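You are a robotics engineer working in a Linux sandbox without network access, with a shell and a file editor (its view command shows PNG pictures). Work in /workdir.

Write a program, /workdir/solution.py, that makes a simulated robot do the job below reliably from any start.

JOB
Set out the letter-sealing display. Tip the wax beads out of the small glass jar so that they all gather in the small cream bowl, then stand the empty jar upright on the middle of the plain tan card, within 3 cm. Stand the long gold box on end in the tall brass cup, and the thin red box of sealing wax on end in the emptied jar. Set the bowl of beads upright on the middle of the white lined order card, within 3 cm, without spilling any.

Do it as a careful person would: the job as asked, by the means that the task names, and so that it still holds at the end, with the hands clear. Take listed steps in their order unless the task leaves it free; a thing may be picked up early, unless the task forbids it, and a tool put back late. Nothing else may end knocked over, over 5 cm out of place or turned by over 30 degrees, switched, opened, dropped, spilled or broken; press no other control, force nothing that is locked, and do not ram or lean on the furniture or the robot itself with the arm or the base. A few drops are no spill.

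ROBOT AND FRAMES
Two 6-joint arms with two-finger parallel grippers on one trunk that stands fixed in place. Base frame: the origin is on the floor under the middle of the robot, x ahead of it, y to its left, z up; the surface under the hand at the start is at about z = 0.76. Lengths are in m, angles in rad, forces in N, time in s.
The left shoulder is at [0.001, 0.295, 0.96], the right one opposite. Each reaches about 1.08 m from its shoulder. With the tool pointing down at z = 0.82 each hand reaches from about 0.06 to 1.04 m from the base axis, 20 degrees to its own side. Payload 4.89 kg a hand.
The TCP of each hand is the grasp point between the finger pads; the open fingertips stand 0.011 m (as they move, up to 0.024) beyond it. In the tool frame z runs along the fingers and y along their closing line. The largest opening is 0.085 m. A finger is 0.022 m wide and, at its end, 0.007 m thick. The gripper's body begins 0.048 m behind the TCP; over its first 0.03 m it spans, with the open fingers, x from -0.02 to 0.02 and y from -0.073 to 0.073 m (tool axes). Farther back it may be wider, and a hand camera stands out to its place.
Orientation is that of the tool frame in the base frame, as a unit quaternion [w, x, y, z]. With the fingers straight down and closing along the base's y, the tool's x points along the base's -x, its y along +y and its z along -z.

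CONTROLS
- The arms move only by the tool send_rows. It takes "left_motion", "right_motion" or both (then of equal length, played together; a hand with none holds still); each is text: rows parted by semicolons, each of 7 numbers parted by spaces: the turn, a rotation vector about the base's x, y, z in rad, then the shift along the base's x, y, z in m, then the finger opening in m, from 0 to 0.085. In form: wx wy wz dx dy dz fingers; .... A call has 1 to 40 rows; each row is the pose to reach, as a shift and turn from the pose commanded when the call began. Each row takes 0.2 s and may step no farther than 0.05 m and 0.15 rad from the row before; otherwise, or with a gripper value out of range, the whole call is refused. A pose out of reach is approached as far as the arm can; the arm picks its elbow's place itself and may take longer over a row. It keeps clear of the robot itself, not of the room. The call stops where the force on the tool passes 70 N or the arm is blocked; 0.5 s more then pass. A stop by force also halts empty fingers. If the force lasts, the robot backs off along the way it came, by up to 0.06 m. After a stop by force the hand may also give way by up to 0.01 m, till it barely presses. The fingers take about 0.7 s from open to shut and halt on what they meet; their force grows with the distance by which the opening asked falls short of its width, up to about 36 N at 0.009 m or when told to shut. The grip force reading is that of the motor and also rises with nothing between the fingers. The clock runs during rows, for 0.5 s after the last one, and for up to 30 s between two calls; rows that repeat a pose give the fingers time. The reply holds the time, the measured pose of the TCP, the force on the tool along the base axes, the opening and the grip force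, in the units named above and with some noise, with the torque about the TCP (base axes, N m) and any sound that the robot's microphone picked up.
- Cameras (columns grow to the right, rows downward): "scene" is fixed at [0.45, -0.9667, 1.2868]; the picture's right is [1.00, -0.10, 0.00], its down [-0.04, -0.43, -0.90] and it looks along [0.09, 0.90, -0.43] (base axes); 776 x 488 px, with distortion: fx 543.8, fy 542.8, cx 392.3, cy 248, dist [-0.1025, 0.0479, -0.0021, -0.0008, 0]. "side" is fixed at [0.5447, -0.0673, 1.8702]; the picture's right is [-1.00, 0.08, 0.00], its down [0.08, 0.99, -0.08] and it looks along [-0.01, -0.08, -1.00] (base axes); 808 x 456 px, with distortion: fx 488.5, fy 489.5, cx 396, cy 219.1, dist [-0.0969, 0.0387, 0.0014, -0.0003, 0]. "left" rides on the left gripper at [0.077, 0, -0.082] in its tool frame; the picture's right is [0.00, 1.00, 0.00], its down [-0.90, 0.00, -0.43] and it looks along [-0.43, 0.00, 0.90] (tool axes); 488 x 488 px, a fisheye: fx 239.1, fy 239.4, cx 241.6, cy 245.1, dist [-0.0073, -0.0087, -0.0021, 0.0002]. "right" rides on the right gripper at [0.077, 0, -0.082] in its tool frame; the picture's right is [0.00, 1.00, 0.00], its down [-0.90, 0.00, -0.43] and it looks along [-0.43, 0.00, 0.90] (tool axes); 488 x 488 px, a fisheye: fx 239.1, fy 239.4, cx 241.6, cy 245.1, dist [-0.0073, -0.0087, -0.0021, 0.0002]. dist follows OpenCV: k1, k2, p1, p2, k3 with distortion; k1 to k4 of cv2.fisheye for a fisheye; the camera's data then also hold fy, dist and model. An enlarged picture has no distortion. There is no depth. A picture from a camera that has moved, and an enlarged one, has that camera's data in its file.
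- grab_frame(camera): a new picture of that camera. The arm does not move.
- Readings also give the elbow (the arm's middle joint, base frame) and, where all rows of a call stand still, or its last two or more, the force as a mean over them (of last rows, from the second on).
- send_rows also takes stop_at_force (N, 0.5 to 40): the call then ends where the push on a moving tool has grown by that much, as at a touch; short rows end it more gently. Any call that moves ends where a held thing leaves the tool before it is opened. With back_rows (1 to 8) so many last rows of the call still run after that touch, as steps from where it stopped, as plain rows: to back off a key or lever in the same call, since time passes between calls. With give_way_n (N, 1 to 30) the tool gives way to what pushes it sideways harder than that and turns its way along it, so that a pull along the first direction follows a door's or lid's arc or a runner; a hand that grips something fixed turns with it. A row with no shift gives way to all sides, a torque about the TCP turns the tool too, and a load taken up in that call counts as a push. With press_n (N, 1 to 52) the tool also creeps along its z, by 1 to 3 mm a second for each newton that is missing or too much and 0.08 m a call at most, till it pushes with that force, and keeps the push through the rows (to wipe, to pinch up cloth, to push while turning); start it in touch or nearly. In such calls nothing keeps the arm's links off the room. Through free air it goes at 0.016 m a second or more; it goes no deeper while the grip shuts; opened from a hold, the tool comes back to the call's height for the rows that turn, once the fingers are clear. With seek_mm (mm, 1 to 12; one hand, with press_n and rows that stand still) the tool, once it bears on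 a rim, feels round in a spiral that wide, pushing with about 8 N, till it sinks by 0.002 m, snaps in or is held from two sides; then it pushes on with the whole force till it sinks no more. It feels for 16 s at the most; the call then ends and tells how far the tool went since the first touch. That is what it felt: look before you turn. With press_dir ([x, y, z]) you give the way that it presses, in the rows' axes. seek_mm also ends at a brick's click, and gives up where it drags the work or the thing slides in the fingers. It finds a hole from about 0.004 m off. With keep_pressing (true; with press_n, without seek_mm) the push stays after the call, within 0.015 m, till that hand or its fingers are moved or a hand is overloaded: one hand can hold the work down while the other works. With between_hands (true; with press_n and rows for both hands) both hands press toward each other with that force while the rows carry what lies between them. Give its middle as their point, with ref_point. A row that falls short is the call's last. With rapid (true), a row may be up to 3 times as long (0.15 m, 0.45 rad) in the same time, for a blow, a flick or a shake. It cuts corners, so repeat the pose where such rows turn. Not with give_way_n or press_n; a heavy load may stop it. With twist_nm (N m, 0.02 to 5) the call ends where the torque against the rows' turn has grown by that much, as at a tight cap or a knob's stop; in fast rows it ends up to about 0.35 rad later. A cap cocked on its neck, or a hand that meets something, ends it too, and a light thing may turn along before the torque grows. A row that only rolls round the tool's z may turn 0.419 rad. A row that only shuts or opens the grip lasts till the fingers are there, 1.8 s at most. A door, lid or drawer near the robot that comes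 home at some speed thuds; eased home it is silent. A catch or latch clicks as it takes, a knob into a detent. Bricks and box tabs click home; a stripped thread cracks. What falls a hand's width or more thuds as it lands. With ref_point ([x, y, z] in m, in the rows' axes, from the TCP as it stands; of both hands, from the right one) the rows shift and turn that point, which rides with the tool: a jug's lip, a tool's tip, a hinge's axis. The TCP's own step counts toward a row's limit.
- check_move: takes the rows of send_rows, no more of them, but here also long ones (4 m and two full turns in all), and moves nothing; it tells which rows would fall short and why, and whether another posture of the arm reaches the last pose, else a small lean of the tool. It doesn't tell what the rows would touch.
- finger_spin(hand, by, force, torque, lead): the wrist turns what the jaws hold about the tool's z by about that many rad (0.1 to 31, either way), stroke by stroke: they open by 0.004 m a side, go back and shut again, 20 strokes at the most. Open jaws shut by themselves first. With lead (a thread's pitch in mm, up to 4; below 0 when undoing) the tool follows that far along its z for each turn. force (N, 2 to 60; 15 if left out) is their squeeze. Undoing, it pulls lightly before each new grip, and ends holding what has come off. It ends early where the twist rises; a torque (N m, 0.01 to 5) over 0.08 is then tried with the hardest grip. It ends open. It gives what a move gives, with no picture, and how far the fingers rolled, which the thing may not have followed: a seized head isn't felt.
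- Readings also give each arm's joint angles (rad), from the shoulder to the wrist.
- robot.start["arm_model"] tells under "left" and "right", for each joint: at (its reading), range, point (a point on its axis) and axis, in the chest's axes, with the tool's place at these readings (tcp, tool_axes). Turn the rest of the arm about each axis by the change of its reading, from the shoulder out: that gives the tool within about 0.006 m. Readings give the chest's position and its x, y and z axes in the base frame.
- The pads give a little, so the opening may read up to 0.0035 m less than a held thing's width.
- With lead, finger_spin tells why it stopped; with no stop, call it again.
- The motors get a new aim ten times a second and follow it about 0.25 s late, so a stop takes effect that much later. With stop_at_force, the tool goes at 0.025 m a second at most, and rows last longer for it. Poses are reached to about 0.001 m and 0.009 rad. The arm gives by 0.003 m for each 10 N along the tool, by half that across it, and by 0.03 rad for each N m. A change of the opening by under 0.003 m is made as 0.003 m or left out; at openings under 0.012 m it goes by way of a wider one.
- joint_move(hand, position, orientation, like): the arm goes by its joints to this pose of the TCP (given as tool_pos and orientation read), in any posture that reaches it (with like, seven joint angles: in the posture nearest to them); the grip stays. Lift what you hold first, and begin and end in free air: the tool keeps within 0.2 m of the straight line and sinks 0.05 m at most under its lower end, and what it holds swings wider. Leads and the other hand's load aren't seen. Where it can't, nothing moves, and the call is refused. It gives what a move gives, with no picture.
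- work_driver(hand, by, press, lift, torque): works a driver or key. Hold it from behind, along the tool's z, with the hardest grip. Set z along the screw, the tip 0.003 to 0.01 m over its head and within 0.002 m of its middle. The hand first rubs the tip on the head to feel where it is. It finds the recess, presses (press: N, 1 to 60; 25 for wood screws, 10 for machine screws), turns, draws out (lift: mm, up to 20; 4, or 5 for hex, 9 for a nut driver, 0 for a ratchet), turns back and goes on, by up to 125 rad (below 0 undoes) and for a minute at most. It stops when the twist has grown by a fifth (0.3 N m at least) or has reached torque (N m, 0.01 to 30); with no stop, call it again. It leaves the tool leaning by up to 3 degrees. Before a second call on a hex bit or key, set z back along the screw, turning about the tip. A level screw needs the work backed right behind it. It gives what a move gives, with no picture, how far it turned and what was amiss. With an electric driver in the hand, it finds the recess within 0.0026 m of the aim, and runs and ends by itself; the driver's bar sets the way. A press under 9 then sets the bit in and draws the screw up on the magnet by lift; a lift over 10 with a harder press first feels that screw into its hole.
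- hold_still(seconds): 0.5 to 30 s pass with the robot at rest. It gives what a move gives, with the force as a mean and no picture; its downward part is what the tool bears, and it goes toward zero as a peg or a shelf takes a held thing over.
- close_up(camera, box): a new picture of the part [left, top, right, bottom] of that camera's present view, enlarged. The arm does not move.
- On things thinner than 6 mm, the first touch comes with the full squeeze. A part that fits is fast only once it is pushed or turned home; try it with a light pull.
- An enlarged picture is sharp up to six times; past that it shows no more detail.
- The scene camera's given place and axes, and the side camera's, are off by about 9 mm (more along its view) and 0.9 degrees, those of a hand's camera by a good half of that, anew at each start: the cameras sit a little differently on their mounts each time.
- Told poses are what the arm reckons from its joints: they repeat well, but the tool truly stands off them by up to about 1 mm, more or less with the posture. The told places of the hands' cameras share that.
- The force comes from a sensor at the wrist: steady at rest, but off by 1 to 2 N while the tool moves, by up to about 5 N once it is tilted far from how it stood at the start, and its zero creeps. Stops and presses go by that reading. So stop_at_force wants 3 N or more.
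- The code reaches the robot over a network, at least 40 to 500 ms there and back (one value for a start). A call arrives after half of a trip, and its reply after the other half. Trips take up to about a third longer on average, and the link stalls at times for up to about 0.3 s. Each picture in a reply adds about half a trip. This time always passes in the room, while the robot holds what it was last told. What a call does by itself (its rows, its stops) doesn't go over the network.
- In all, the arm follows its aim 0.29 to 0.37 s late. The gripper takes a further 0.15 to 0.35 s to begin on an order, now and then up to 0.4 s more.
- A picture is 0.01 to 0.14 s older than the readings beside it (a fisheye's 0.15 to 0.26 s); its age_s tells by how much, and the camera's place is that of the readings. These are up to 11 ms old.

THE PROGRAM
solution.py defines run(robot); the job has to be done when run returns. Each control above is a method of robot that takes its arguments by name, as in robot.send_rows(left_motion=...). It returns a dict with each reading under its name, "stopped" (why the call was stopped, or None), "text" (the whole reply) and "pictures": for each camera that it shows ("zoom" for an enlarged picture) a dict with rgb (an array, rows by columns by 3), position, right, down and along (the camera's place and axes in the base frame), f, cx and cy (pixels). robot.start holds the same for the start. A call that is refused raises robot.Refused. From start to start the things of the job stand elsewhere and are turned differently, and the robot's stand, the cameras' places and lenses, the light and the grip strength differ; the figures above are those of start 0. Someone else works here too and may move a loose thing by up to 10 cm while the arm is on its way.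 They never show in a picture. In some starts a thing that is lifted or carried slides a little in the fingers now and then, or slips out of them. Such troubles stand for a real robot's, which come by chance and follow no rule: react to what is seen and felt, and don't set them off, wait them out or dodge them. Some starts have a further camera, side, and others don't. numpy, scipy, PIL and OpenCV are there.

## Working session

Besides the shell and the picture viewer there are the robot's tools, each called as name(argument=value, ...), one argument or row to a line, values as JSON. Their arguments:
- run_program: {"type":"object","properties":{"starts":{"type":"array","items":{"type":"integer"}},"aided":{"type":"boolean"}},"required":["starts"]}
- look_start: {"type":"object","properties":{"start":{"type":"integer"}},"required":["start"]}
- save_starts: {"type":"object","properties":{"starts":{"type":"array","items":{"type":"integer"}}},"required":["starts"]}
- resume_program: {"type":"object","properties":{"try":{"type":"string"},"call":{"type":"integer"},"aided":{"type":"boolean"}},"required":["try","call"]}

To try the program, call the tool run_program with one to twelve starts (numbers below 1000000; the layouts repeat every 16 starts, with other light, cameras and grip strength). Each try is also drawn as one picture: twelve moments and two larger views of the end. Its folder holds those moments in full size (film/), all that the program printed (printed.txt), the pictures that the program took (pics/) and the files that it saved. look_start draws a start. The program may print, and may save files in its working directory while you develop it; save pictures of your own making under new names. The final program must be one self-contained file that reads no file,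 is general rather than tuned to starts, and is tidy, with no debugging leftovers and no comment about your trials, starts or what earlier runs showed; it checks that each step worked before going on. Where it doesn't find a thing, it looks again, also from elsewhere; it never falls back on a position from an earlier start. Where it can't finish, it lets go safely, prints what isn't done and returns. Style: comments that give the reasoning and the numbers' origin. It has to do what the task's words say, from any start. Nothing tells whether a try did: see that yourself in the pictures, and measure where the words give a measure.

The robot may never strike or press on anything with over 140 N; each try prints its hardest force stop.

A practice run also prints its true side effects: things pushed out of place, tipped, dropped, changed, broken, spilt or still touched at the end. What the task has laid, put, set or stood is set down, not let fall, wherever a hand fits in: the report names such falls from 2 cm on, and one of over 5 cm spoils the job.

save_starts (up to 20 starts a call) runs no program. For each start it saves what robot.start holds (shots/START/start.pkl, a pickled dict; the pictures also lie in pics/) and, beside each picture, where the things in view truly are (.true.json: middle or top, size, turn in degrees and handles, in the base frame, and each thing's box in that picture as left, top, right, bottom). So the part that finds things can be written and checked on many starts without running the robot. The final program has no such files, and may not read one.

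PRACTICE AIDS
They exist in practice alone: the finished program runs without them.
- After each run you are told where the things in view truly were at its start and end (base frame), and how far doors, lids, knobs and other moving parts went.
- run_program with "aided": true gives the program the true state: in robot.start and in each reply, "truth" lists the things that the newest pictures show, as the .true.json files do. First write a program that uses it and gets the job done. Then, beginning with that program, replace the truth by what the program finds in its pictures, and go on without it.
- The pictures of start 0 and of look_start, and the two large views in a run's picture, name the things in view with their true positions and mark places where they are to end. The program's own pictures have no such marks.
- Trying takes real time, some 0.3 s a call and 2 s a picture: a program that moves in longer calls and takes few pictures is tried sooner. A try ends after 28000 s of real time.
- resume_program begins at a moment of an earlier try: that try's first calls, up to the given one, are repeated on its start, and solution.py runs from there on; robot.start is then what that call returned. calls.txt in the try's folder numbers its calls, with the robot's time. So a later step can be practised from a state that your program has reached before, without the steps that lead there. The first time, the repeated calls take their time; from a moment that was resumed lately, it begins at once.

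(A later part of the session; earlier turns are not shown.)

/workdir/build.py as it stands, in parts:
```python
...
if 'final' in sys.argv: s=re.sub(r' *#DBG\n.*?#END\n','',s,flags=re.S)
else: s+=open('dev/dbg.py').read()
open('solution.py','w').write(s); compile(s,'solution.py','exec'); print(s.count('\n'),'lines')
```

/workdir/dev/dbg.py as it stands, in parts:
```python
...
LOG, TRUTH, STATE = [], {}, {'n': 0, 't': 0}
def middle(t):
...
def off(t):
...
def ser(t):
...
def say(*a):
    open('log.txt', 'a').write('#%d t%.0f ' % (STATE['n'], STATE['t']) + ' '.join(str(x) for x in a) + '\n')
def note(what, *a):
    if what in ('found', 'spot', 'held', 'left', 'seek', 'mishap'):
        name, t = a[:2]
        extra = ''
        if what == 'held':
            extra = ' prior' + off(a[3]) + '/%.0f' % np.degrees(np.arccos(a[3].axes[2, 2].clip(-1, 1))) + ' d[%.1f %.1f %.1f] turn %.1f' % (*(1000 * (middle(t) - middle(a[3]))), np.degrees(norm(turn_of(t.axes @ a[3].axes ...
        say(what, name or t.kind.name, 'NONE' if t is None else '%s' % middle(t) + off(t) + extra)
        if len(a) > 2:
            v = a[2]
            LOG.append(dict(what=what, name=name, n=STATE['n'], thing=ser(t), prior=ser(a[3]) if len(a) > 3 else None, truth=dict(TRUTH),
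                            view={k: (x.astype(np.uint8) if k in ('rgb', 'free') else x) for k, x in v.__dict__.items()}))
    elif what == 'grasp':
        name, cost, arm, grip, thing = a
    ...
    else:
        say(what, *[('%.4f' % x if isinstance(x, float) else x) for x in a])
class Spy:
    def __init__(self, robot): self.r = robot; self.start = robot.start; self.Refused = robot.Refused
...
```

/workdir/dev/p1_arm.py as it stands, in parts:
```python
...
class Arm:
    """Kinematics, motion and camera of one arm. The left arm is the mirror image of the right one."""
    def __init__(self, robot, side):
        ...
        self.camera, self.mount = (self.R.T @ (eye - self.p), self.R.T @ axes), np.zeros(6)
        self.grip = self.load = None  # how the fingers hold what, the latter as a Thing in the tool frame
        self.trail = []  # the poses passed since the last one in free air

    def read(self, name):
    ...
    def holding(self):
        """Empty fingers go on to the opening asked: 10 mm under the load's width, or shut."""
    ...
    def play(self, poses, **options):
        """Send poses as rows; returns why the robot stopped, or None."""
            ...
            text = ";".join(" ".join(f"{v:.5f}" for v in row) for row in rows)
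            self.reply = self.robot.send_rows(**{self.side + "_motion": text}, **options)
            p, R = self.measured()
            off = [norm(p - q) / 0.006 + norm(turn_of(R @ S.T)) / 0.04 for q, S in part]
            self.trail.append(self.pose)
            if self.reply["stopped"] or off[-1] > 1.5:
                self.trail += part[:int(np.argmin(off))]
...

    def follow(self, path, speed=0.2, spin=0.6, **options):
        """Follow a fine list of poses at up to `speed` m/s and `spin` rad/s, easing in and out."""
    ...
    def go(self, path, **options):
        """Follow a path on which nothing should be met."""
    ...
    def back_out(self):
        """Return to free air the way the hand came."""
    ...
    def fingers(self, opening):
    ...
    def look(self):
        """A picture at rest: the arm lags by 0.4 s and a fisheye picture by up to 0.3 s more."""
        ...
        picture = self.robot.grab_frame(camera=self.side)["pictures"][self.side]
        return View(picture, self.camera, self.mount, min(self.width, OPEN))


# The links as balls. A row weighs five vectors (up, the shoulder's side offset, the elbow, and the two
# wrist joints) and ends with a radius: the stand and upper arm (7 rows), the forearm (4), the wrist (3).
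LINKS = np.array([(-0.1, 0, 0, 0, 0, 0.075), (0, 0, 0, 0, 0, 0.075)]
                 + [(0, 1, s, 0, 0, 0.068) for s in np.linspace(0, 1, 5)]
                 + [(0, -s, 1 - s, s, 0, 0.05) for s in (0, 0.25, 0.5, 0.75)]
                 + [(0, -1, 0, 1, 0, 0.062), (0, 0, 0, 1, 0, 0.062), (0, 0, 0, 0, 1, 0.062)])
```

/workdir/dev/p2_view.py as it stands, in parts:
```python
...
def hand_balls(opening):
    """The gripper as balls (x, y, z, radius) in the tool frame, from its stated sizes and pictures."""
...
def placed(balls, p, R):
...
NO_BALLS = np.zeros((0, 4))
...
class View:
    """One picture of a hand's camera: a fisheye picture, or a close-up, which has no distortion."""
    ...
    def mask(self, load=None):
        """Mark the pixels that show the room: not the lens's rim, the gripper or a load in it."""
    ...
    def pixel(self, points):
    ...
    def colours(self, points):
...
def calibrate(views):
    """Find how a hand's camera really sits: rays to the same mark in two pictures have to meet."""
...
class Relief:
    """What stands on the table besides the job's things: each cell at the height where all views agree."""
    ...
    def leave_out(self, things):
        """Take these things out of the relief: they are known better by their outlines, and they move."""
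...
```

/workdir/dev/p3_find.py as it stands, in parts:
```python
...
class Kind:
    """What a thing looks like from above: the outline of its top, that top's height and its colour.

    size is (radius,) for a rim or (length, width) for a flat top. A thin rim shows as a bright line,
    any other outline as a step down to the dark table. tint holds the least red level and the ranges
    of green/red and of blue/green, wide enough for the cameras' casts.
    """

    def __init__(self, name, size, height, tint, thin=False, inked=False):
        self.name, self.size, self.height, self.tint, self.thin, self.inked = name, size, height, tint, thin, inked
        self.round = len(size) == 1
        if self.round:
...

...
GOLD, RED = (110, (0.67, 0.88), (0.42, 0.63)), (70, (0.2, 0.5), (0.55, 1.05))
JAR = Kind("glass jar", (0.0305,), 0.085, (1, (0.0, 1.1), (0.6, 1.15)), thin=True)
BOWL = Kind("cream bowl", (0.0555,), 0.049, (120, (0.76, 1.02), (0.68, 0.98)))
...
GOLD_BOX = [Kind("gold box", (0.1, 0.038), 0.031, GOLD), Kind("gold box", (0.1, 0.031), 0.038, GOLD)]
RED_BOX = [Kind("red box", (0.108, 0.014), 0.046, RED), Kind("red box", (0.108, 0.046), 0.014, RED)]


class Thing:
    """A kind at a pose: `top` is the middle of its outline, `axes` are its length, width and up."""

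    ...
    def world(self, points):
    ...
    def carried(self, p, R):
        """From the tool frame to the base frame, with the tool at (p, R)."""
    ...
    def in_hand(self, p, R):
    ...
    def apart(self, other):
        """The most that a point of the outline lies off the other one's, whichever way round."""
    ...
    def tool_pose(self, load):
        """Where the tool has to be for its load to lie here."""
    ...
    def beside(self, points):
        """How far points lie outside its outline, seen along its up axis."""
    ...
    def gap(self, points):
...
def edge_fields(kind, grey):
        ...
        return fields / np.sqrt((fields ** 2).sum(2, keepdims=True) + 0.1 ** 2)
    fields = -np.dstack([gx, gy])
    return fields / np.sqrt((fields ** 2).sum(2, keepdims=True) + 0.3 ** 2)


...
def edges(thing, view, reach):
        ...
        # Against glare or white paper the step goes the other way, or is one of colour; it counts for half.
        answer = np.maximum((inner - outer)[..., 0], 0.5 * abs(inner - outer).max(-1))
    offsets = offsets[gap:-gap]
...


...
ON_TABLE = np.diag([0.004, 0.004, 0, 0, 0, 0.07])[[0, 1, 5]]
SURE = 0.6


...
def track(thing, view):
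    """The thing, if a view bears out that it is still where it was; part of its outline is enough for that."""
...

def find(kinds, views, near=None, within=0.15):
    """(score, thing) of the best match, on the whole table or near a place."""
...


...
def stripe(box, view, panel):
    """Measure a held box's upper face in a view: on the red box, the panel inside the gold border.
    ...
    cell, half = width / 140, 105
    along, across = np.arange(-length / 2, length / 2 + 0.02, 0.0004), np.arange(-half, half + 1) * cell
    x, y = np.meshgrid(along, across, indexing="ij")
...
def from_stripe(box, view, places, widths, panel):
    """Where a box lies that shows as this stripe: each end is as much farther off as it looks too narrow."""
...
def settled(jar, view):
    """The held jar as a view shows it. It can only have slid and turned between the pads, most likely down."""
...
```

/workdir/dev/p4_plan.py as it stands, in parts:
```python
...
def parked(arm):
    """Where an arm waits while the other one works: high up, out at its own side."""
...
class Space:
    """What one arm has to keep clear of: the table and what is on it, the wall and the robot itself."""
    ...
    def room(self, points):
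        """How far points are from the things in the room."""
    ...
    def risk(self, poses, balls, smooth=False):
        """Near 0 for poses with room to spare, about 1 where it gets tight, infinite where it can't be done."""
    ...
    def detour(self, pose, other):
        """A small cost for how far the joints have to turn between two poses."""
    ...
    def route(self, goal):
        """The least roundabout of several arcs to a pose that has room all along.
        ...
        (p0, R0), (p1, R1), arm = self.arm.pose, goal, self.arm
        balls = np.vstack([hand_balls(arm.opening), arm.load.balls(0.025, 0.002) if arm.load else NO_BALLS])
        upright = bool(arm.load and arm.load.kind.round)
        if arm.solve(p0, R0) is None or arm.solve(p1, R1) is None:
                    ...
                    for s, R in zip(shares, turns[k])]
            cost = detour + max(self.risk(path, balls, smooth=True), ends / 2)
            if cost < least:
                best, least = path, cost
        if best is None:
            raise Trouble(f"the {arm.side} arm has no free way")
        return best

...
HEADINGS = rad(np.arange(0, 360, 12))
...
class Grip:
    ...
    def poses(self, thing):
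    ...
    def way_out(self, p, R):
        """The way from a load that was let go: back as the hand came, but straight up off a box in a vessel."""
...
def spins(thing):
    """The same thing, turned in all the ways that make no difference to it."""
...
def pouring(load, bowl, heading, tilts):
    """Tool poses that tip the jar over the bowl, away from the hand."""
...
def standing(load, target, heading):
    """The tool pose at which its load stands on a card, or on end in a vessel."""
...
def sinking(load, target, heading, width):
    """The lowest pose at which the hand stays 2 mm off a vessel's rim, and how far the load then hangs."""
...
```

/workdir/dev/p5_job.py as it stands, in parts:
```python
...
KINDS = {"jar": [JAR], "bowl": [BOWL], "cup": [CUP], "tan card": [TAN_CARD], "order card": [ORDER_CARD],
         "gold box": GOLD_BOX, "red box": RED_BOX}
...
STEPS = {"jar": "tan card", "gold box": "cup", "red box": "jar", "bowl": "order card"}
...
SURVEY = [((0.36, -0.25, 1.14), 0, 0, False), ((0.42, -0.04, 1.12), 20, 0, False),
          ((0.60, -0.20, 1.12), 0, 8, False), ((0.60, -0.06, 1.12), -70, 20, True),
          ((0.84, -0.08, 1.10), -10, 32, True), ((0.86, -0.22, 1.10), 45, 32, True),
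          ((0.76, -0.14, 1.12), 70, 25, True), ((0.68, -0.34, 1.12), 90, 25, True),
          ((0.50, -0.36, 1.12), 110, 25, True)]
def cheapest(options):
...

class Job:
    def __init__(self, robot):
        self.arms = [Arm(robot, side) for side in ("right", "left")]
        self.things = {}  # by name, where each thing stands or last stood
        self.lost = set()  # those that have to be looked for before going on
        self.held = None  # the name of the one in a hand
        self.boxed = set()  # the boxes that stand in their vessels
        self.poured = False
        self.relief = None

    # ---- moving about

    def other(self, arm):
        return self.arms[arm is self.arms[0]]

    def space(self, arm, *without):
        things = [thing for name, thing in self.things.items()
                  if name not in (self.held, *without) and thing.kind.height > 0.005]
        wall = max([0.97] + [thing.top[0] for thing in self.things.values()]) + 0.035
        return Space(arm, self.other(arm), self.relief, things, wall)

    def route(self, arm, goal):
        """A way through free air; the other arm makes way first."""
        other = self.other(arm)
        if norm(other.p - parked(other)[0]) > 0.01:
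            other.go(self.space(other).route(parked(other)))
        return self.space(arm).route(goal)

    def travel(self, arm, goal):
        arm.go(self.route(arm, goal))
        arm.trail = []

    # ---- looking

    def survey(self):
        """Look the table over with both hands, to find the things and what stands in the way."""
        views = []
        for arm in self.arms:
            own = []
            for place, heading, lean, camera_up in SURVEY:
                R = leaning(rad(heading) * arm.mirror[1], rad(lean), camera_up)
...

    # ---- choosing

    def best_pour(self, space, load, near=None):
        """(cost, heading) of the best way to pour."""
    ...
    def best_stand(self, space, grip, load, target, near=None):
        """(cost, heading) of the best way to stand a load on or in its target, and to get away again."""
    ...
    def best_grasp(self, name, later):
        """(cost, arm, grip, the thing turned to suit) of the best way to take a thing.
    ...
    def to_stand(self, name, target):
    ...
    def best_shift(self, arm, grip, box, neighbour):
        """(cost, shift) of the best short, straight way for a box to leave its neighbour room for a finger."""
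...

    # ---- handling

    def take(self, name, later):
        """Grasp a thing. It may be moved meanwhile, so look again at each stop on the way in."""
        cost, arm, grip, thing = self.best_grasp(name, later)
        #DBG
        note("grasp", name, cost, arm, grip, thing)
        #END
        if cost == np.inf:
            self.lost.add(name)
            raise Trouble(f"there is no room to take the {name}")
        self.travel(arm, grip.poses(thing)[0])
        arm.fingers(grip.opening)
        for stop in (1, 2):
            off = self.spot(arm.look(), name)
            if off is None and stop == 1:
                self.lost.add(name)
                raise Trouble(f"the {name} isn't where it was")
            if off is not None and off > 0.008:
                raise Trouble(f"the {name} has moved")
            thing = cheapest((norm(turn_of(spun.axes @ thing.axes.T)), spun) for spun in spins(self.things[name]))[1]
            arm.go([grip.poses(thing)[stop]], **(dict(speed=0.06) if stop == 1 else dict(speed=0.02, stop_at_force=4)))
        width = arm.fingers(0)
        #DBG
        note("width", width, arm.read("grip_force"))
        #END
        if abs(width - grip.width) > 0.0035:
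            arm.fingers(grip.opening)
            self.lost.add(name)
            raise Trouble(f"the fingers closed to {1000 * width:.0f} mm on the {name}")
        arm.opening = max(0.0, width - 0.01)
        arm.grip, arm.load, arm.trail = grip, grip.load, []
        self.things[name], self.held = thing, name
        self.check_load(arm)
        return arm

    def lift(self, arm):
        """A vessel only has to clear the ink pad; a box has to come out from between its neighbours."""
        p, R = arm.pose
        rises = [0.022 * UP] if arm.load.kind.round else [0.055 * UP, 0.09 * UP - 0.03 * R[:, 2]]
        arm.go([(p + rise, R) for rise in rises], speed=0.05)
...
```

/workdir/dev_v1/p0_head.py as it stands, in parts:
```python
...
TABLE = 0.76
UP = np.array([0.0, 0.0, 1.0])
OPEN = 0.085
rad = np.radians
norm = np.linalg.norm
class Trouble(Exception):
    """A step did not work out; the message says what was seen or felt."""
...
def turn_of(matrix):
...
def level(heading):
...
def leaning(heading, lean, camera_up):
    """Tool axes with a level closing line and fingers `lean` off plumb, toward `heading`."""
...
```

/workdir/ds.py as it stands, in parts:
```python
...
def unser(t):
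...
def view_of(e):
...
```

View /workdir/v/a.png

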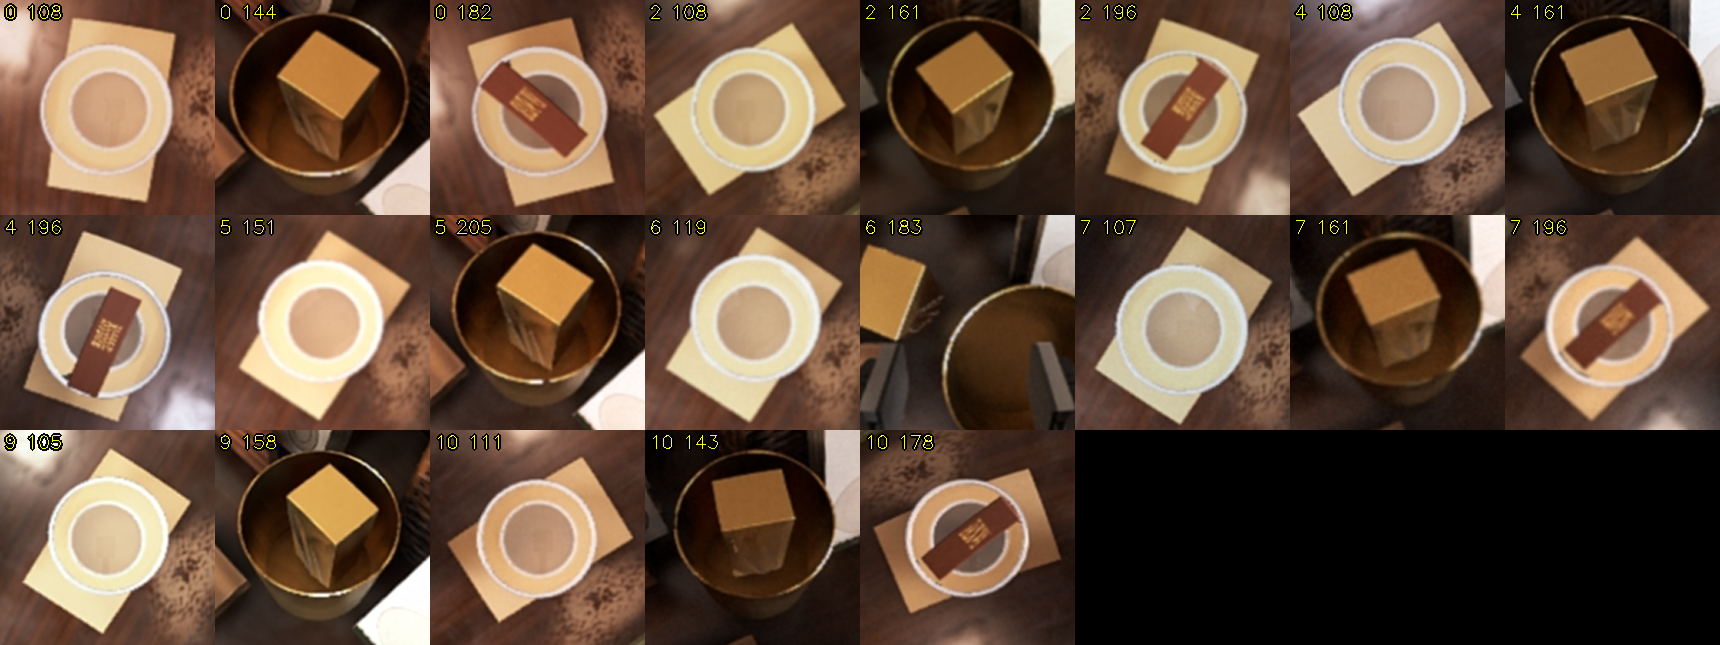

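```bash
cd /workdir && python - <<'EOF'
def sub(f,a,b,n=1):
    s=open(f).read(); assert a in s,(f,a); open(f,'w').write(s.replace(a,b,n))
def between(f,a,b,new):
    s=open(f).read(); i=s.index(a); j=s.index(b,i) if b else len(s); open(f,'w').write(s[:i]+new+s[j:])
f='dev/p3_find.py'
sub(f,'''    def __init__(self, name, size, height, tint, thin=False, inked=False):
        self.name, self.size, self.height, self.tint, self.thin, self.inked = name, size, height, tint, thin, inked
''','''    def __init__(self, name, size, height, tint, edge="bright", inked=False):
        self.name, self.size, self.height, self.tint, self.inked = name, size, height, tint, inked
        self.thin, self.sign = edge == "line", -1 if edge == "dark" else 1
''')
sub(f,'''A thin rim shows as a bright line,
    any other outline as a step down to the dark table. tint holds''','''A thin rim shows as a bright line,
    any other outline as the edge of a bright or a dark patch. tint holds''')
sub(f,'thin=True','edge="line"',9)
sub(f,'''RED_BOX = [Kind("red box", (0.108, 0.014), 0.046, RED), Kind("red box", (0.108, 0.046), 0.014, RED)]
''','''RED_BOX = [Kind("red box", (0.108, 0.014), 0.046, RED), Kind("red box", (0.108, 0.046), 0.014, RED)]
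# What shows of a box that stands in its vessel.
ENDS = {"gold box": Kind("gold box", (0.038, 0.031), 0.104, (80, (0.6, 0.88), (0.38, 0.65))),
        "red box": Kind("red box", (0.046, 0.014), 0.112, (50, (0.3, 0.68), (0.55, 1.05)), edge="dark")}
''')
sub(f,'fields = -np.dstack([gx, gy])','fields = -kind.sign * np.dstack([gx, gy])')
sub(f,'np.maximum((inner - outer)[..., 0], 0.5','np.maximum(kind.sign * (inner - outer)[..., 0], 0.5')
sub(f,'length / 2 + 0.02, 0.0004)','length / 2 + 0.025, 0.0004)')
sub(f,'''def find(kinds''','''def beads(vessel, view):
    """The share of a vessel's floor that red beads cover; one bead is about 2 % of the jar's."""
    x, y = np.meshgrid(*[np.arange(-0.026, 0.0265, 0.001)] * 2)
    rgb, free = view.colours(np.dstack([x, y, 0 * x]) + [*vessel.top[:2], TABLE + 0.008])
    return np.mean((rgb[..., 1] < 0.55 * rgb[..., 0])[free & (np.hypot(x, y) < 0.026)].tolist() or 0)


def find(kinds''')
f='dev/p1_arm.py'
sub(f,'''            self.reply = self.robot.send_rows(**{self.side + "_motion": text}, **options)
''','''            try:
                self.reply = self.robot.send_rows(**{self.side + "_motion": text}, **options)
            except self.robot.Refused as refusal:
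                return str(refusal)
''')
sub(f,'''        return View(picture, self.camera, self.mount, min(self.width, OPEN))
''','''        return View(picture, self.camera, self.mount, min(self.width, OPEN))

    def close_up(self, pixels):
        """An enlarged picture of the part of the last view that holds these pixels."""
        box = np.concatenate([pixels.min(0) - 4, pixels.max(0) + 4]).clip(0, self.pixels)
        picture = self.robot.close_up(camera=self.side, box=[int(edge) for edge in box])["pictures"]["zoom"]
        return View(picture, self.camera, self.mount, min(self.width, OPEN))
''')
sub(f,'''        self.grip = self.load = None''','''        self.pixels = min(robot.start["pictures"][side]["rgb"].shape[:2])
        self.grip = self.load = None''')
f='dev/p4_plan.py'
sub(f,'''        balls = np.vstack([hand_balls(arm.opening), arm.load.balls(0.025, 0.002) if arm.load else NO_BALLS])
''','''        load = arm.load.balls(0.025, 0.002) if arm.load else NO_BALLS
        balls = np.vstack([hand_balls(arm.opening), load])
''')
sub(f,'''            cost = detour + max(self.risk(path, balls, smooth=True), ends / 2)
''','''            cost = detour + max(self.risk(path, balls, smooth=True), ends / 2)
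            if arm.load and cost < least:
                # A load may sag in the fingers, so it had better have nothing close under it either.
                under = np.array([placed(load, p - 0.025 * UP, R)[:, :3] for p, R in path])
                cost += 1.5 * np.mean(np.exp(-self.room(under).min(1).clip(0) / 0.01))
''')
f='dev/p5_job.py'
between(f,'class Job:','    # ---- choosing','''class Job:
    def __init__(self, robot):
        self.arms = [Arm(robot, side) for side in ("right", "left")]
        self.relief = None
        self.things = {}  # by name, where each thing stands or last stood
        self.lost = set()  # those that have to be looked for before going on
        self.boxed = set()  # the boxes that stand in their vessels
        self.held = None  # the name of what is in a hand
        self.panel = None  # how wide the face of a held box shows
        self.mishaps = 0  # since it was taken
        self.poured = False

    def contents(self, vessel):
        return [box for box in self.boxed if STEPS[box] == vessel]

    def place(self, name, thing):
        for box in self.contents(name):
            self.things[box] = self.things[box].moved(thing.top - self.things[name].top)
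        self.things[name] = thing

    # ---- moving about

    def other(self, arm):
        return self.arms[arm is self.arms[0]]

    def space(self, arm, *without):
        without = (*without, self.held, *self.contents(self.held))
        things = [thing for name, thing in self.things.items() if name not in without and thing.kind.height > 0.005]
        wall = max([0.97] + [thing.top[0] for thing in self.things.values()]) + 0.035
        return Space(arm, self.other(arm), self.relief, things, wall)

    def park(self, arm):
        if norm(arm.p - parked(arm)[0]) > 0.01:
            arm.go(self.space(arm).route(parked(arm)))
            arm.trail = []

    def travel(self, arm, goal):
        """Take an empty hand through free air; the other arm makes way first."""
        self.park(self.other(arm))
        arm.go(self.space(arm).route(goal))
        arm.trail = []

    # ---- looking

    def survey(self):
        """Look the table over with both hands, to find the things and what stands in the way."""
        views = []
        for arm in self.arms:
            own = []
            for place, heading, lean, camera_up in SURVEY:
                R = leaning(rad(heading) * arm.mirror[1], rad(lean), camera_up)
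                self.travel(arm, (np.array(place) * arm.mirror - R @ arm.camera[0], R))
                own.append(arm.look())
            arm.mount = calibrate(own)
            views += own
        self.take_in(views)

    def take_in(self, views):
        for name, kinds in KINDS.items():
            score, self.things[name] = find(kinds, views)
            if score < CERTAIN:
                self.lost.add(name)
            #DBG
            note("found", name, self.things[name], score=score)
            #END
        self.relief = Relief(views, [thing for name, thing in self.things.items() if name not in self.lost])

    def watch(self, place, earlier=()):
        """Look down on a place with the hand that gets there best, from elsewhere than in earlier views."""
        options = []
        for arm in self.arms:
            space, balls = self.space(arm), hand_balls(OPEN)
            for heading, lean, back, rise in product(HEADINGS[::2], rad([0, 15, 30]), (0, 0.07, 0.14), (0, 0.05, 0.1)):
                R = leaning(heading, lean, True)
                eye = np.array([*place[:2], TABLE + 0.26 + rise]) - back * level(heading)
                pose = eye - R @ arm.camera[0], R
                cost = 5 * back + 3 * rise + norm(pose[0] - arm.p) + space.detour(pose, arm.pose)
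                cost += sum(2 * np.exp(-norm(eye - view.eye) / 0.05) for view in earlier)
                options.append((cost + space.risk([pose], balls), arm, pose))
        _, arm, pose = cheapest(options)
        self.travel(arm, pose)
        return arm.look()

    def seek(self, name):
        """Look for a thing over the place where it was last, then round that place, then all over the table."""
        last, views, before = self.things[name].top, [], None
        around = [last, last] + [last + 0.12 * level(heading) for heading in rad([180, 270, 90, 0])]
        for place in around + list(product((0.35, 0.6, 0.85), (-0.3, 0, 0.3))):
            views.append(self.watch(place, views))
            score, thing = find(KINDS[name], views, last if len(views) <= len(around) else None, 0.2)
            #DBG
            note("seek", name, thing, views[-1], score=score)
            #END
            # A fair match will do once a further view bears it out, unless something else is known to stand there.
            fair = score > SURE and before is not None and track(before, views[-1]) and thing.apart(before) < 0.005
            if score > CERTAIN or (fair and (thing.kind.round or self.relief.gap(thing.top) > 0)):
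                self.place(name, thing)
                self.relief.leave_out([thing])
                self.lost.remove(name)
                return
            before = thing
        raise Trouble(f"the {name} isn't to be seen")

    def spot(self, view, name):
        """Look for a thing where it was, else near there; returns how far it has moved, None if it isn't seen."""
        last = self.things[name]
        thing, score = track(last, view), 1.0
        if thing is None:
            score, thing = find(KINDS[name], [view], last.top)
        #DBG
        note("spot", name, thing, view, last, score=score)
        #END
        if score < (SURE if last.kind.round else CERTAIN):
            return None
        moved = thing.apart(last) if thing.kind is last.kind else np.inf
        if moved > 0.01:
            self.relief.leave_out([thing])
        # Seen from the side a place is only good to about 4 mm, less than from above.
        sight = view.eye - thing.top
        if moved > 0.005 or sight[2] > 0.75 * norm(sight):
            self.place(name, thing)
        return moved

    def check_load(self, arm):
        """Measure how the load lies in the fingers now; returns the view, with the load masked out."""
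        view = arm.look()
        if not arm.holding():
            raise Trouble(f"the {self.held} slipped out of the fingers")
        tool = view.tool_at, view.tool_axes
        load = arm.load.carried(*tool)
        if load.kind is JAR:
            load = settled(load, view)
        elif not load.kind.round:
            box, (length, width) = arm.grip.load.carried(*tool), load.kind.size
            corners = np.array(list(product((-0.15 * length, length / 2 + 0.025), (-0.8 * width, 0.8 * width), [0])))
            near = arm.close_up(view.pixel(box.world(corners)))
            found = stripe(box, near, self.panel or 0.85 * width)
            if found:
                # At the first look the box still lies on the table, so the face shows at its true size.
                self.panel = self.panel or found[1].mean()
                load = from_stripe(box, near, *found, self.panel)
            #DBG
            note("zoom", None, load, near, box, score=stripe.last[2] if found else -1, panel=self.panel)
            #END
        #DBG
        note("held", None, load, view, arm.load.carried(*tool))
        #END
        arm.load = load.in_hand(*tool)
        view.mask(arm.load)
        return view

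''')
between(f,'    # ---- handling',None,'''    # ---- handling

    def take(self, name, later):
        """Grasp a thing. It may be moved meanwhile, so look again at each stop on the way in."""
        cost, arm, grip, thing = self.best_grasp(name, later)
        #DBG
        note("grasp", name, cost, arm, grip, thing)
        #END
        if cost == np.inf:
            self.lost.add(name)
            raise Trouble(f"there is no room to take the {name}")
        self.travel(arm, grip.poses(thing)[0])
        arm.fingers(grip.opening)
        for stop, pace in ((1, dict(speed=0.06)), (2, dict(speed=0.02, stop_at_force=4))):
            moved = self.spot(arm.look(), name)
            if moved is None or moved > 0.008:
                self.lost.add(name)
                raise Trouble(f"the {name} isn't where it was")
            thing = cheapest((norm(turn_of(spun.axes @ thing.axes.T)), spun) for spun in spins(self.things[name]))[1]
            arm.go([grip.poses(thing)[stop]], **pace)
        width = arm.fingers(0)
        #DBG
        note("width", width, arm.read("grip_force"))
        #END
        if abs(width - grip.width) > 0.0035:
            arm.fingers(grip.opening)
            self.lost.add(name)
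            raise Trouble(f"the fingers closed to {1000 * width:.0f} mm on the {name}")
        arm.opening = max(0.0, width - 0.01)
        arm.grip, arm.load, arm.trail = grip, grip.load, []
        self.things[name], self.held, self.panel, self.mishaps = thing, name, None, 0
        self.check_load(arm)
        return arm

    def lift(self, arm):
        """A vessel only has to clear the ink pad; a box has to come out from between its neighbours."""
        p, R = arm.pose
        rises = [0.022 * UP] if arm.load.kind.round else [0.055 * UP, 0.09 * UP - 0.03 * R[:, 2]]
        arm.go([(p + rise, R) for rise in rises], speed=0.05)
        arm.trail = []

    def carry(self, arm, target, choose, hover):
        """Bring the load to its target in legs of some 12 cm, with a look at both after each.

        choose(space) gives the cost and heading of the best way to end; hover(heading) is where that begins.
        Returns that heading, and whether the target was seen from there.
        """
        heading = None
        for _ in range(12):
            load = arm.load
            moved = self.spot(self.check_load(arm), target)
            if heading is None or max(moved or 0, 2 * arm.load.apart(load)) > 0.01:
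                cost, heading = choose(self.space(arm, target))
                #DBG
                note("aim", target, cost, np.degrees(heading))
                #END
                if cost == np.inf:
                    raise Trouble(f"there is no room at the {target}")
            p, R = hover(heading)
            if norm(p - arm.p) < 0.008 and norm(turn_of(R @ arm.R.T)) < 0.1:
                arm.go([(p, R)], speed=0.03, spin=0.2)
                return heading, moved is not None
            path = self.space(arm).route((p, R))
            legs = np.ceil(sum(norm(b[0] - a[0]) for a, b in zip(path, path[1:])) / 0.12 + 0.01)
            arm.go(path[:int(np.ceil(len(path) / legs))], speed=0.1, spin=0.45)
            arm.trail = []
        raise Trouble(f"the {self.held} didn't get to the {target}")

    def lower(self, arm, p, R, beyond):
        """Sink to a pose and up to `beyond` past it, till the load is felt to touch; returns the height left."""
        if not arm.follow([(p + 0.006 * UP, R)], speed=0.02, stop_at_force=4):
            arm.follow([(p - beyond * UP, R)], speed=0.005, stop_at_force=3)
        #DBG
        note("down", arm.p[2] - p[2], arm.read("wrist_force"), arm.read("wrist_torque"))
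        note("low", None, arm.load.carried(*arm.pose), arm.look())
        #END
        if not arm.holding():
            raise Trouble(f"the {self.held} slipped out of the fingers")
        return arm.p[2] - p[2]

    def let_go(self, arm):
        grip = arm.grip
        self.place(self.held, arm.load.carried(*arm.pose))
        self.held = arm.grip = arm.load = None
        arm.fingers(grip.release)
        arm.follow(grip.way_out(*arm.pose)[1:], speed=0.04)
        arm.trail = []

    def put_back(self, arm):
        """Set the load down where it was taken from; with no way there, straight down."""
        name, origin = self.held, self.things[self.held]
        self.check_load(arm)
        p, R = origin.tool_pose(arm.load)
        try:
            arm.go(self.space(arm).route((p + (0.022 if origin.kind.round else 0.09) * UP, R)), speed=0.1, spin=0.45)
        except Trouble:
            p, R = arm.p - (arm.load.carried(*arm.pose).balls(0.02, 0)[:, 2].min() - TABLE) * UP, arm.R
        self.lower(arm, p, R, 0.006)
        self.let_go(arm)
        self.lost.add(name)

    def make_room(self, name, other):
        """Move the other box a little aside where it lies too near for an open finger (14 mm and 4 mm of play)."""
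        neighbour = self.things[name]
        if other in self.boxed or neighbour.beside(self.things[other].balls(0.01, 0)[:, :3]).min() > 0.019:
            return
        arm = self.take(other, lambda arm, grip: (0.0, None))
        cost, shift = self.best_shift(arm, arm.grip, self.things[other], neighbour)
        #DBG
        note("shift", cost, shift)
        #END
        p, R = arm.pose
        arm.go([(p + 0.004 * UP, R)], speed=0.02)
        arm.follow([(p + shift + 0.004 * UP, R)], speed=0.02, stop_at_force=4)
        arm.follow([(arm.p - 0.008 * UP, R)], speed=0.005, stop_at_force=3)
        self.let_go(arm)
        if self.spot(arm.look(), other) is None:
            self.lost.add(other)
            raise Trouble(f"the {other} isn't where it was put")

    def pour(self, arm):
        way = lambda heading, first, last: pouring(arm.load, self.things["bowl"], heading, np.linspace(first, last, 13))
        heading, _ = self.carry(arm, "bowl", lambda space: self.best_pour(space, arm.load, arm.pose),
                                lambda heading: way(heading, 0, 0)[0])
        # At 45 degrees nothing runs out yet, and the camera looks straight down on the bowl.
        arm.go(way(heading, 0, 45), speed=0.06, spin=0.3)
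        moved = self.spot(self.check_load(arm), "bowl")
        if moved is None or moved > 0.01:
            raise Trouble("the bowl isn't under the jar")
        arm.go(way(heading, 45, 125), speed=0.03, spin=0.1)
        arm.play([arm.pose] * 5)
        arm.go(way(heading, 125, 0), speed=0.08, spin=0.45)
        arm.trail = []
        self.poured = True

    def put(self, arm, name, target):
        """Stand the load on or in its target, let go and draw back."""
        grip, is_box = arm.grip, name in ENDS

        def choose(space):
            return self.best_stand(space, grip, arm.load, self.things[target], arm.pose)

        def hover(heading):
            p, R = standing(arm.load, self.things[target], heading)
            return p + (self.things[target].kind.height + 0.015 if is_box else 0.022) * UP, R

        heading, seen = self.carry(arm, target, choose, hover)
        # The load may hide a card, which is checked afterwards; but no box goes down on a guess.
        if is_box and not seen:
            raise Trouble(f"the {target} isn't under the {name}")
        p, R, hang = sinking(arm.load, self.things[target], heading, grip.width)
        #DBG
        note("hang", hang)
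        #END
        # Fingers that meet the rim a little early leave the box a short way to settle; a rim under the box does not.
        if self.lower(arm, p, R, 0.0 if hang > 0.002 else 0.004 if is_box else 0.012) + hang > 0.018:
            raise Trouble(f"the {name} didn't go down far enough")
        self.let_go(arm)
        if is_box:
            self.boxed.add(name)

    def verify(self, name, target):
        """See from above that a step has come out right."""
        view = self.watch(self.things[target].top)
        vessel = target if name in ENDS else name
        if self.spot(view, vessel) is None:
            self.lost.add(vessel)
        elif name in ENDS:
            score, end = find([ENDS[name]], [view], self.things[vessel].top, 0.03)
            #DBG
            note("end", name, None, view, score=score)
            #END
            if score < 0.4:
                self.boxed.remove(name)
                self.lost.add(name)
        else:
            #DBG
            note("beads", name, beads(self.things[name], view))
            #END
            if name == "jar" and not self.contents(name) and beads(self.things[name], view) > 0.008:
                self.poured = False
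            view.mask(self.things[name].in_hand(view.tool_at, view.tool_axes))
            if self.spot(view, target) is None:
                self.lost.add(target)

    # ---- the whole

    def undone(self):
        """The steps that are still to do; a vessel counts as placed within 2 of the 3 cm allowed."""
        def done(name, target):
            if name in ENDS:
                return name in self.boxed
            return (self.poured and name != self.held and not self.lost & {name, target}
                    and norm(self.things[name].top[:2] - self.things[target].top[:2]) < 0.02)
        return [(name, target) for name, target in STEPS.items() if not done(name, target)]

    def advance(self):
        """Do what comes next, from whatever state things are in; returns whether the job is seen to be done."""
        arm = next((arm for arm in self.arms if arm.load), None)
        if self.relief is None:
            self.survey()
        elif arm and (self.lost or self.held != self.undone()[0][0]):
            self.put_back(arm)
        elif self.lost:
            self.seek(min(self.lost))
        elif self.undone():
            name, target = self.undone()[0]
            if arm is None:
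                if name == "gold box":
                    self.make_room(name, "red box")
                arm = self.take(name, self.to_stand(name, target) if self.poured else self.to_pour)
                self.lift(arm)
            if not self.poured:
                self.pour(arm)
            self.put(arm, name, target)
            self.verify(name, target)
        else:
            # Someone may have moved a thing since it was set out.
            for name in ("gold box", "red box", "jar"):
                self.verify(name, STEPS[name])
            return not self.undone() and not self.lost
        return False

    def recover(self):
        """After a mishap, get the hands back into free air and note what has to be looked for."""
        for arm in self.arms:
            if arm.load:
                #DBG
                note("mishap", self.held, arm.load.carried(*arm.pose), arm.look())
                note("width", arm.width, arm.read("grip_force"), arm.p)
                #END
                name = self.held
                arm.fingers(arm.opening)
                self.mishaps += 1
                if not arm.holding():
                    self.let_go(arm)
                    fell = self.things[name]
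                    self.place(name, Thing(fell.kind, [*fell.top[:2], TABLE + fell.kind.height]))
                    self.lost.add(name)
                elif self.mishaps > 1:
                    self.lost.add(STEPS[name] if self.poured else "bowl")
            arm.back_out()

    def attempt(self, action, *arguments):
        try:
            return action(*arguments)
        except Trouble as trouble:
            print("Mishap:", trouble)
            #DBG
            note("TROUBLE", trouble)
            #END
            self.recover()
            return False


def run(robot):
    job = Job(robot)
    # A job without mishaps takes 6 rounds; each mishap takes 2 to 4 more.
    done = any(job.attempt(job.advance) for _ in range(30))
    for arm in job.arms:
        if arm.load:
            job.attempt(job.put_back, arm)
        job.attempt(job.park, arm)
    if not done:
        left = ([] if job.poured else ["beads to bowl"]) + [f"{name} to {target}" for name, target in job.undone()]
        print("Not done:", ", ".join(left + [f"finding the {name}" for name in sorted(job.lost)]) or "the last check")
''')
sub('dev/p3_find.py','SURE = 0.6\n','SURE, CERTAIN = 0.6, 0.87\n')
f='dev/dbg.py'
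between(f,'def note(','class Spy','''def note(what, *a, score=None, **kw):
    if what in ('found', 'spot', 'held', 'low', 'seek', 'mishap', 'zoom', 'end'):
        name, t = a[:2]
        extra = '' if score is None else ' s%.2f' % score
        if what == 'held':
            extra += '/%.0f d%.1f turn %.1f' % (np.degrees(np.arccos(t.axes[2, 2].clip(-1, 1))), 1000 * norm(middle(t) - middle(a[3])), np.degrees(norm(turn_of(t.axes @ a[3].axes.T))))
        if what == 'zoom': say('zoom', extra, 'panel %.2f' % (1000 * (kw['panel'] or 0)))
        else: say(what, name or t.kind.name, ('NONE' if t is None else '%s' % middle(t) + off(t)) + extra)
        if len(a) > 2:
            v = a[2]
            LOG.append(dict(what=what, name=name, n=STATE['n'], thing=ser(t), prior=ser(a[3]) if len(a) > 3 else None, truth=dict(TRUTH), score=score, **kw,
                            view={k: (x.astype(np.uint8) if k in ('rgb', 'free') else x) for k, x in v.__dict__.items()}))
    elif what == 'grasp':
        name, cost, arm, grip, thing = a
        if arm is None: return say('grasp', name, 'INF')
        p, R = grip.poses(thing)[-1]
        say('grasp', name, 'cost %.2f' % cost, arm.side, 'head %.0f lean %.0f open %.3f' % (np.degrees(np.arctan2(thing.axes[1, 0], thing.axes[0, 0])), np.degrees(np.arccos(-R[2, 2])), grip.opening), p)
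    else:
        say(what, *[('%.4f' % x if isinstance(x, float) else x) for x in a])
''')
EOF
python build.py; cat t2.py; cat > t15.py <<'EOF'
from lv import *
for r in sys.argv[1:]:
    L=load(r); s=r[9:]
    for i,e in enumerate(L[:-1]):
        if e['what']=='left' and L[i+1]['what']=='spot' and L[i+1]['name']==STEPS[e['name']]:
            n=L[i+1]; v=view_of(n); p=unser(n['prior'])
            if e['name'] in ENDS: s+=' %s %.2f'%(e['name'],find([ENDS[e['name']]],[v],p.top,.03)[0])
            elif e['name']=='jar':
                j=unser(e['thing']); s+=' beads %.3f empty-jar-red %.2f'%(beads(j,v),find([ENDS['red box']],[v],j.top,.03)[0]); v.mask(j.in_hand(v.tool_at,v.tool_axes)); s+=' card %s %.2f'%(track(p,v) is not None,track.last[0])
    print(s)
for r,n in (('010_start1',197),('010_start3',179)):
    e=[e for e in load(r) if e['n']==n][0]; v=view_of(e); T=e['truth']['small bowl']['centre']; b=Thing(BOWL,[T[0]+.002,T[1],.81]); t=track(b,v); print(track.last,find([BOWL],[v],b.top)[0],beads(b,v))
EOF
OMP_NUM_THREADS=1 python t15.py 011_start0 011_start2 011_start4 011_start5 011_start6 011_start7 011_start9 011_start10
```

```text
1573 lines
from ds import *
K=[('wax bead jar',JAR),('small bowl',BOWL),('brass cup',CUP),('kraft card',TAN_CARD),('order card',ORDER_CARD),('gold sticker box',GOLD_BOX),('sealing wax box',RED_BOX)]
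for f in FS:
    vs,T=get(f); s=f.split('/')[1][9:].ljust(3); t0=time.time()
    for n,k in K:
        find(k,vs); c=np.array(T[n].get('centre',T[n].get('top')))
        good=[t for t in find.all if norm(t.top[:2]-c[:2])<.01]; bad=[t for t in find.all if norm(t.top[:2]-c[:2])>=.01]
        alt=[t for t in good if t.kind is not good[0].kind]
        s+=' |'+n[:2]+(' %.2f %4.1f %4.1f'%(good[0].score,*((good[0].top-c)[:2]*1000)) if good else ' MISS')+' /%.2f'%(bad[0].score if bad else 0)+(' a%.1f'%alt[0].score if alt else '')
    print(s,'%.0fs'%(time.time()-t0),flush=True)
0 beads 0.000 empty-jar-red 0.00 card True 0.60 gold box 1.00 red box 1.00
2 beads 0.000 empty-jar-red 0.00 card True 0.62 gold box 1.00 red box 0.95
4 beads 0.000 empty-jar-red 0.00 card True 0.60 gold box 1.00 red box 1.00
5 beads 0.000 empty-jar-red 0.00 card True 0.62 gold box 1.00
6 beads 0.000 empty-jar-red 0.00 card True 0.61 gold box 0.16
7 beads 0.000 empty-jar-red 0.00 card True 0.61 gold box 1.00 red box 1.00
9 beads 0.000 empty-jar-red 0.00 card True 0.64 gold box 1.00
10 beads 0.000 empty-jar-red 0.00 card True 0.63 gold box 1.00 red box 0.89
(np.float64(0.8958333333333334), np.float64(1.0), np.float64(0.002415898186204559)) 1.0 0.9204168640454761
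(np.float64(1.0), np.float64(0.9479166666666666), np.float64(4.172180641159803e-05)) 0.87575 0.797726196115585
```

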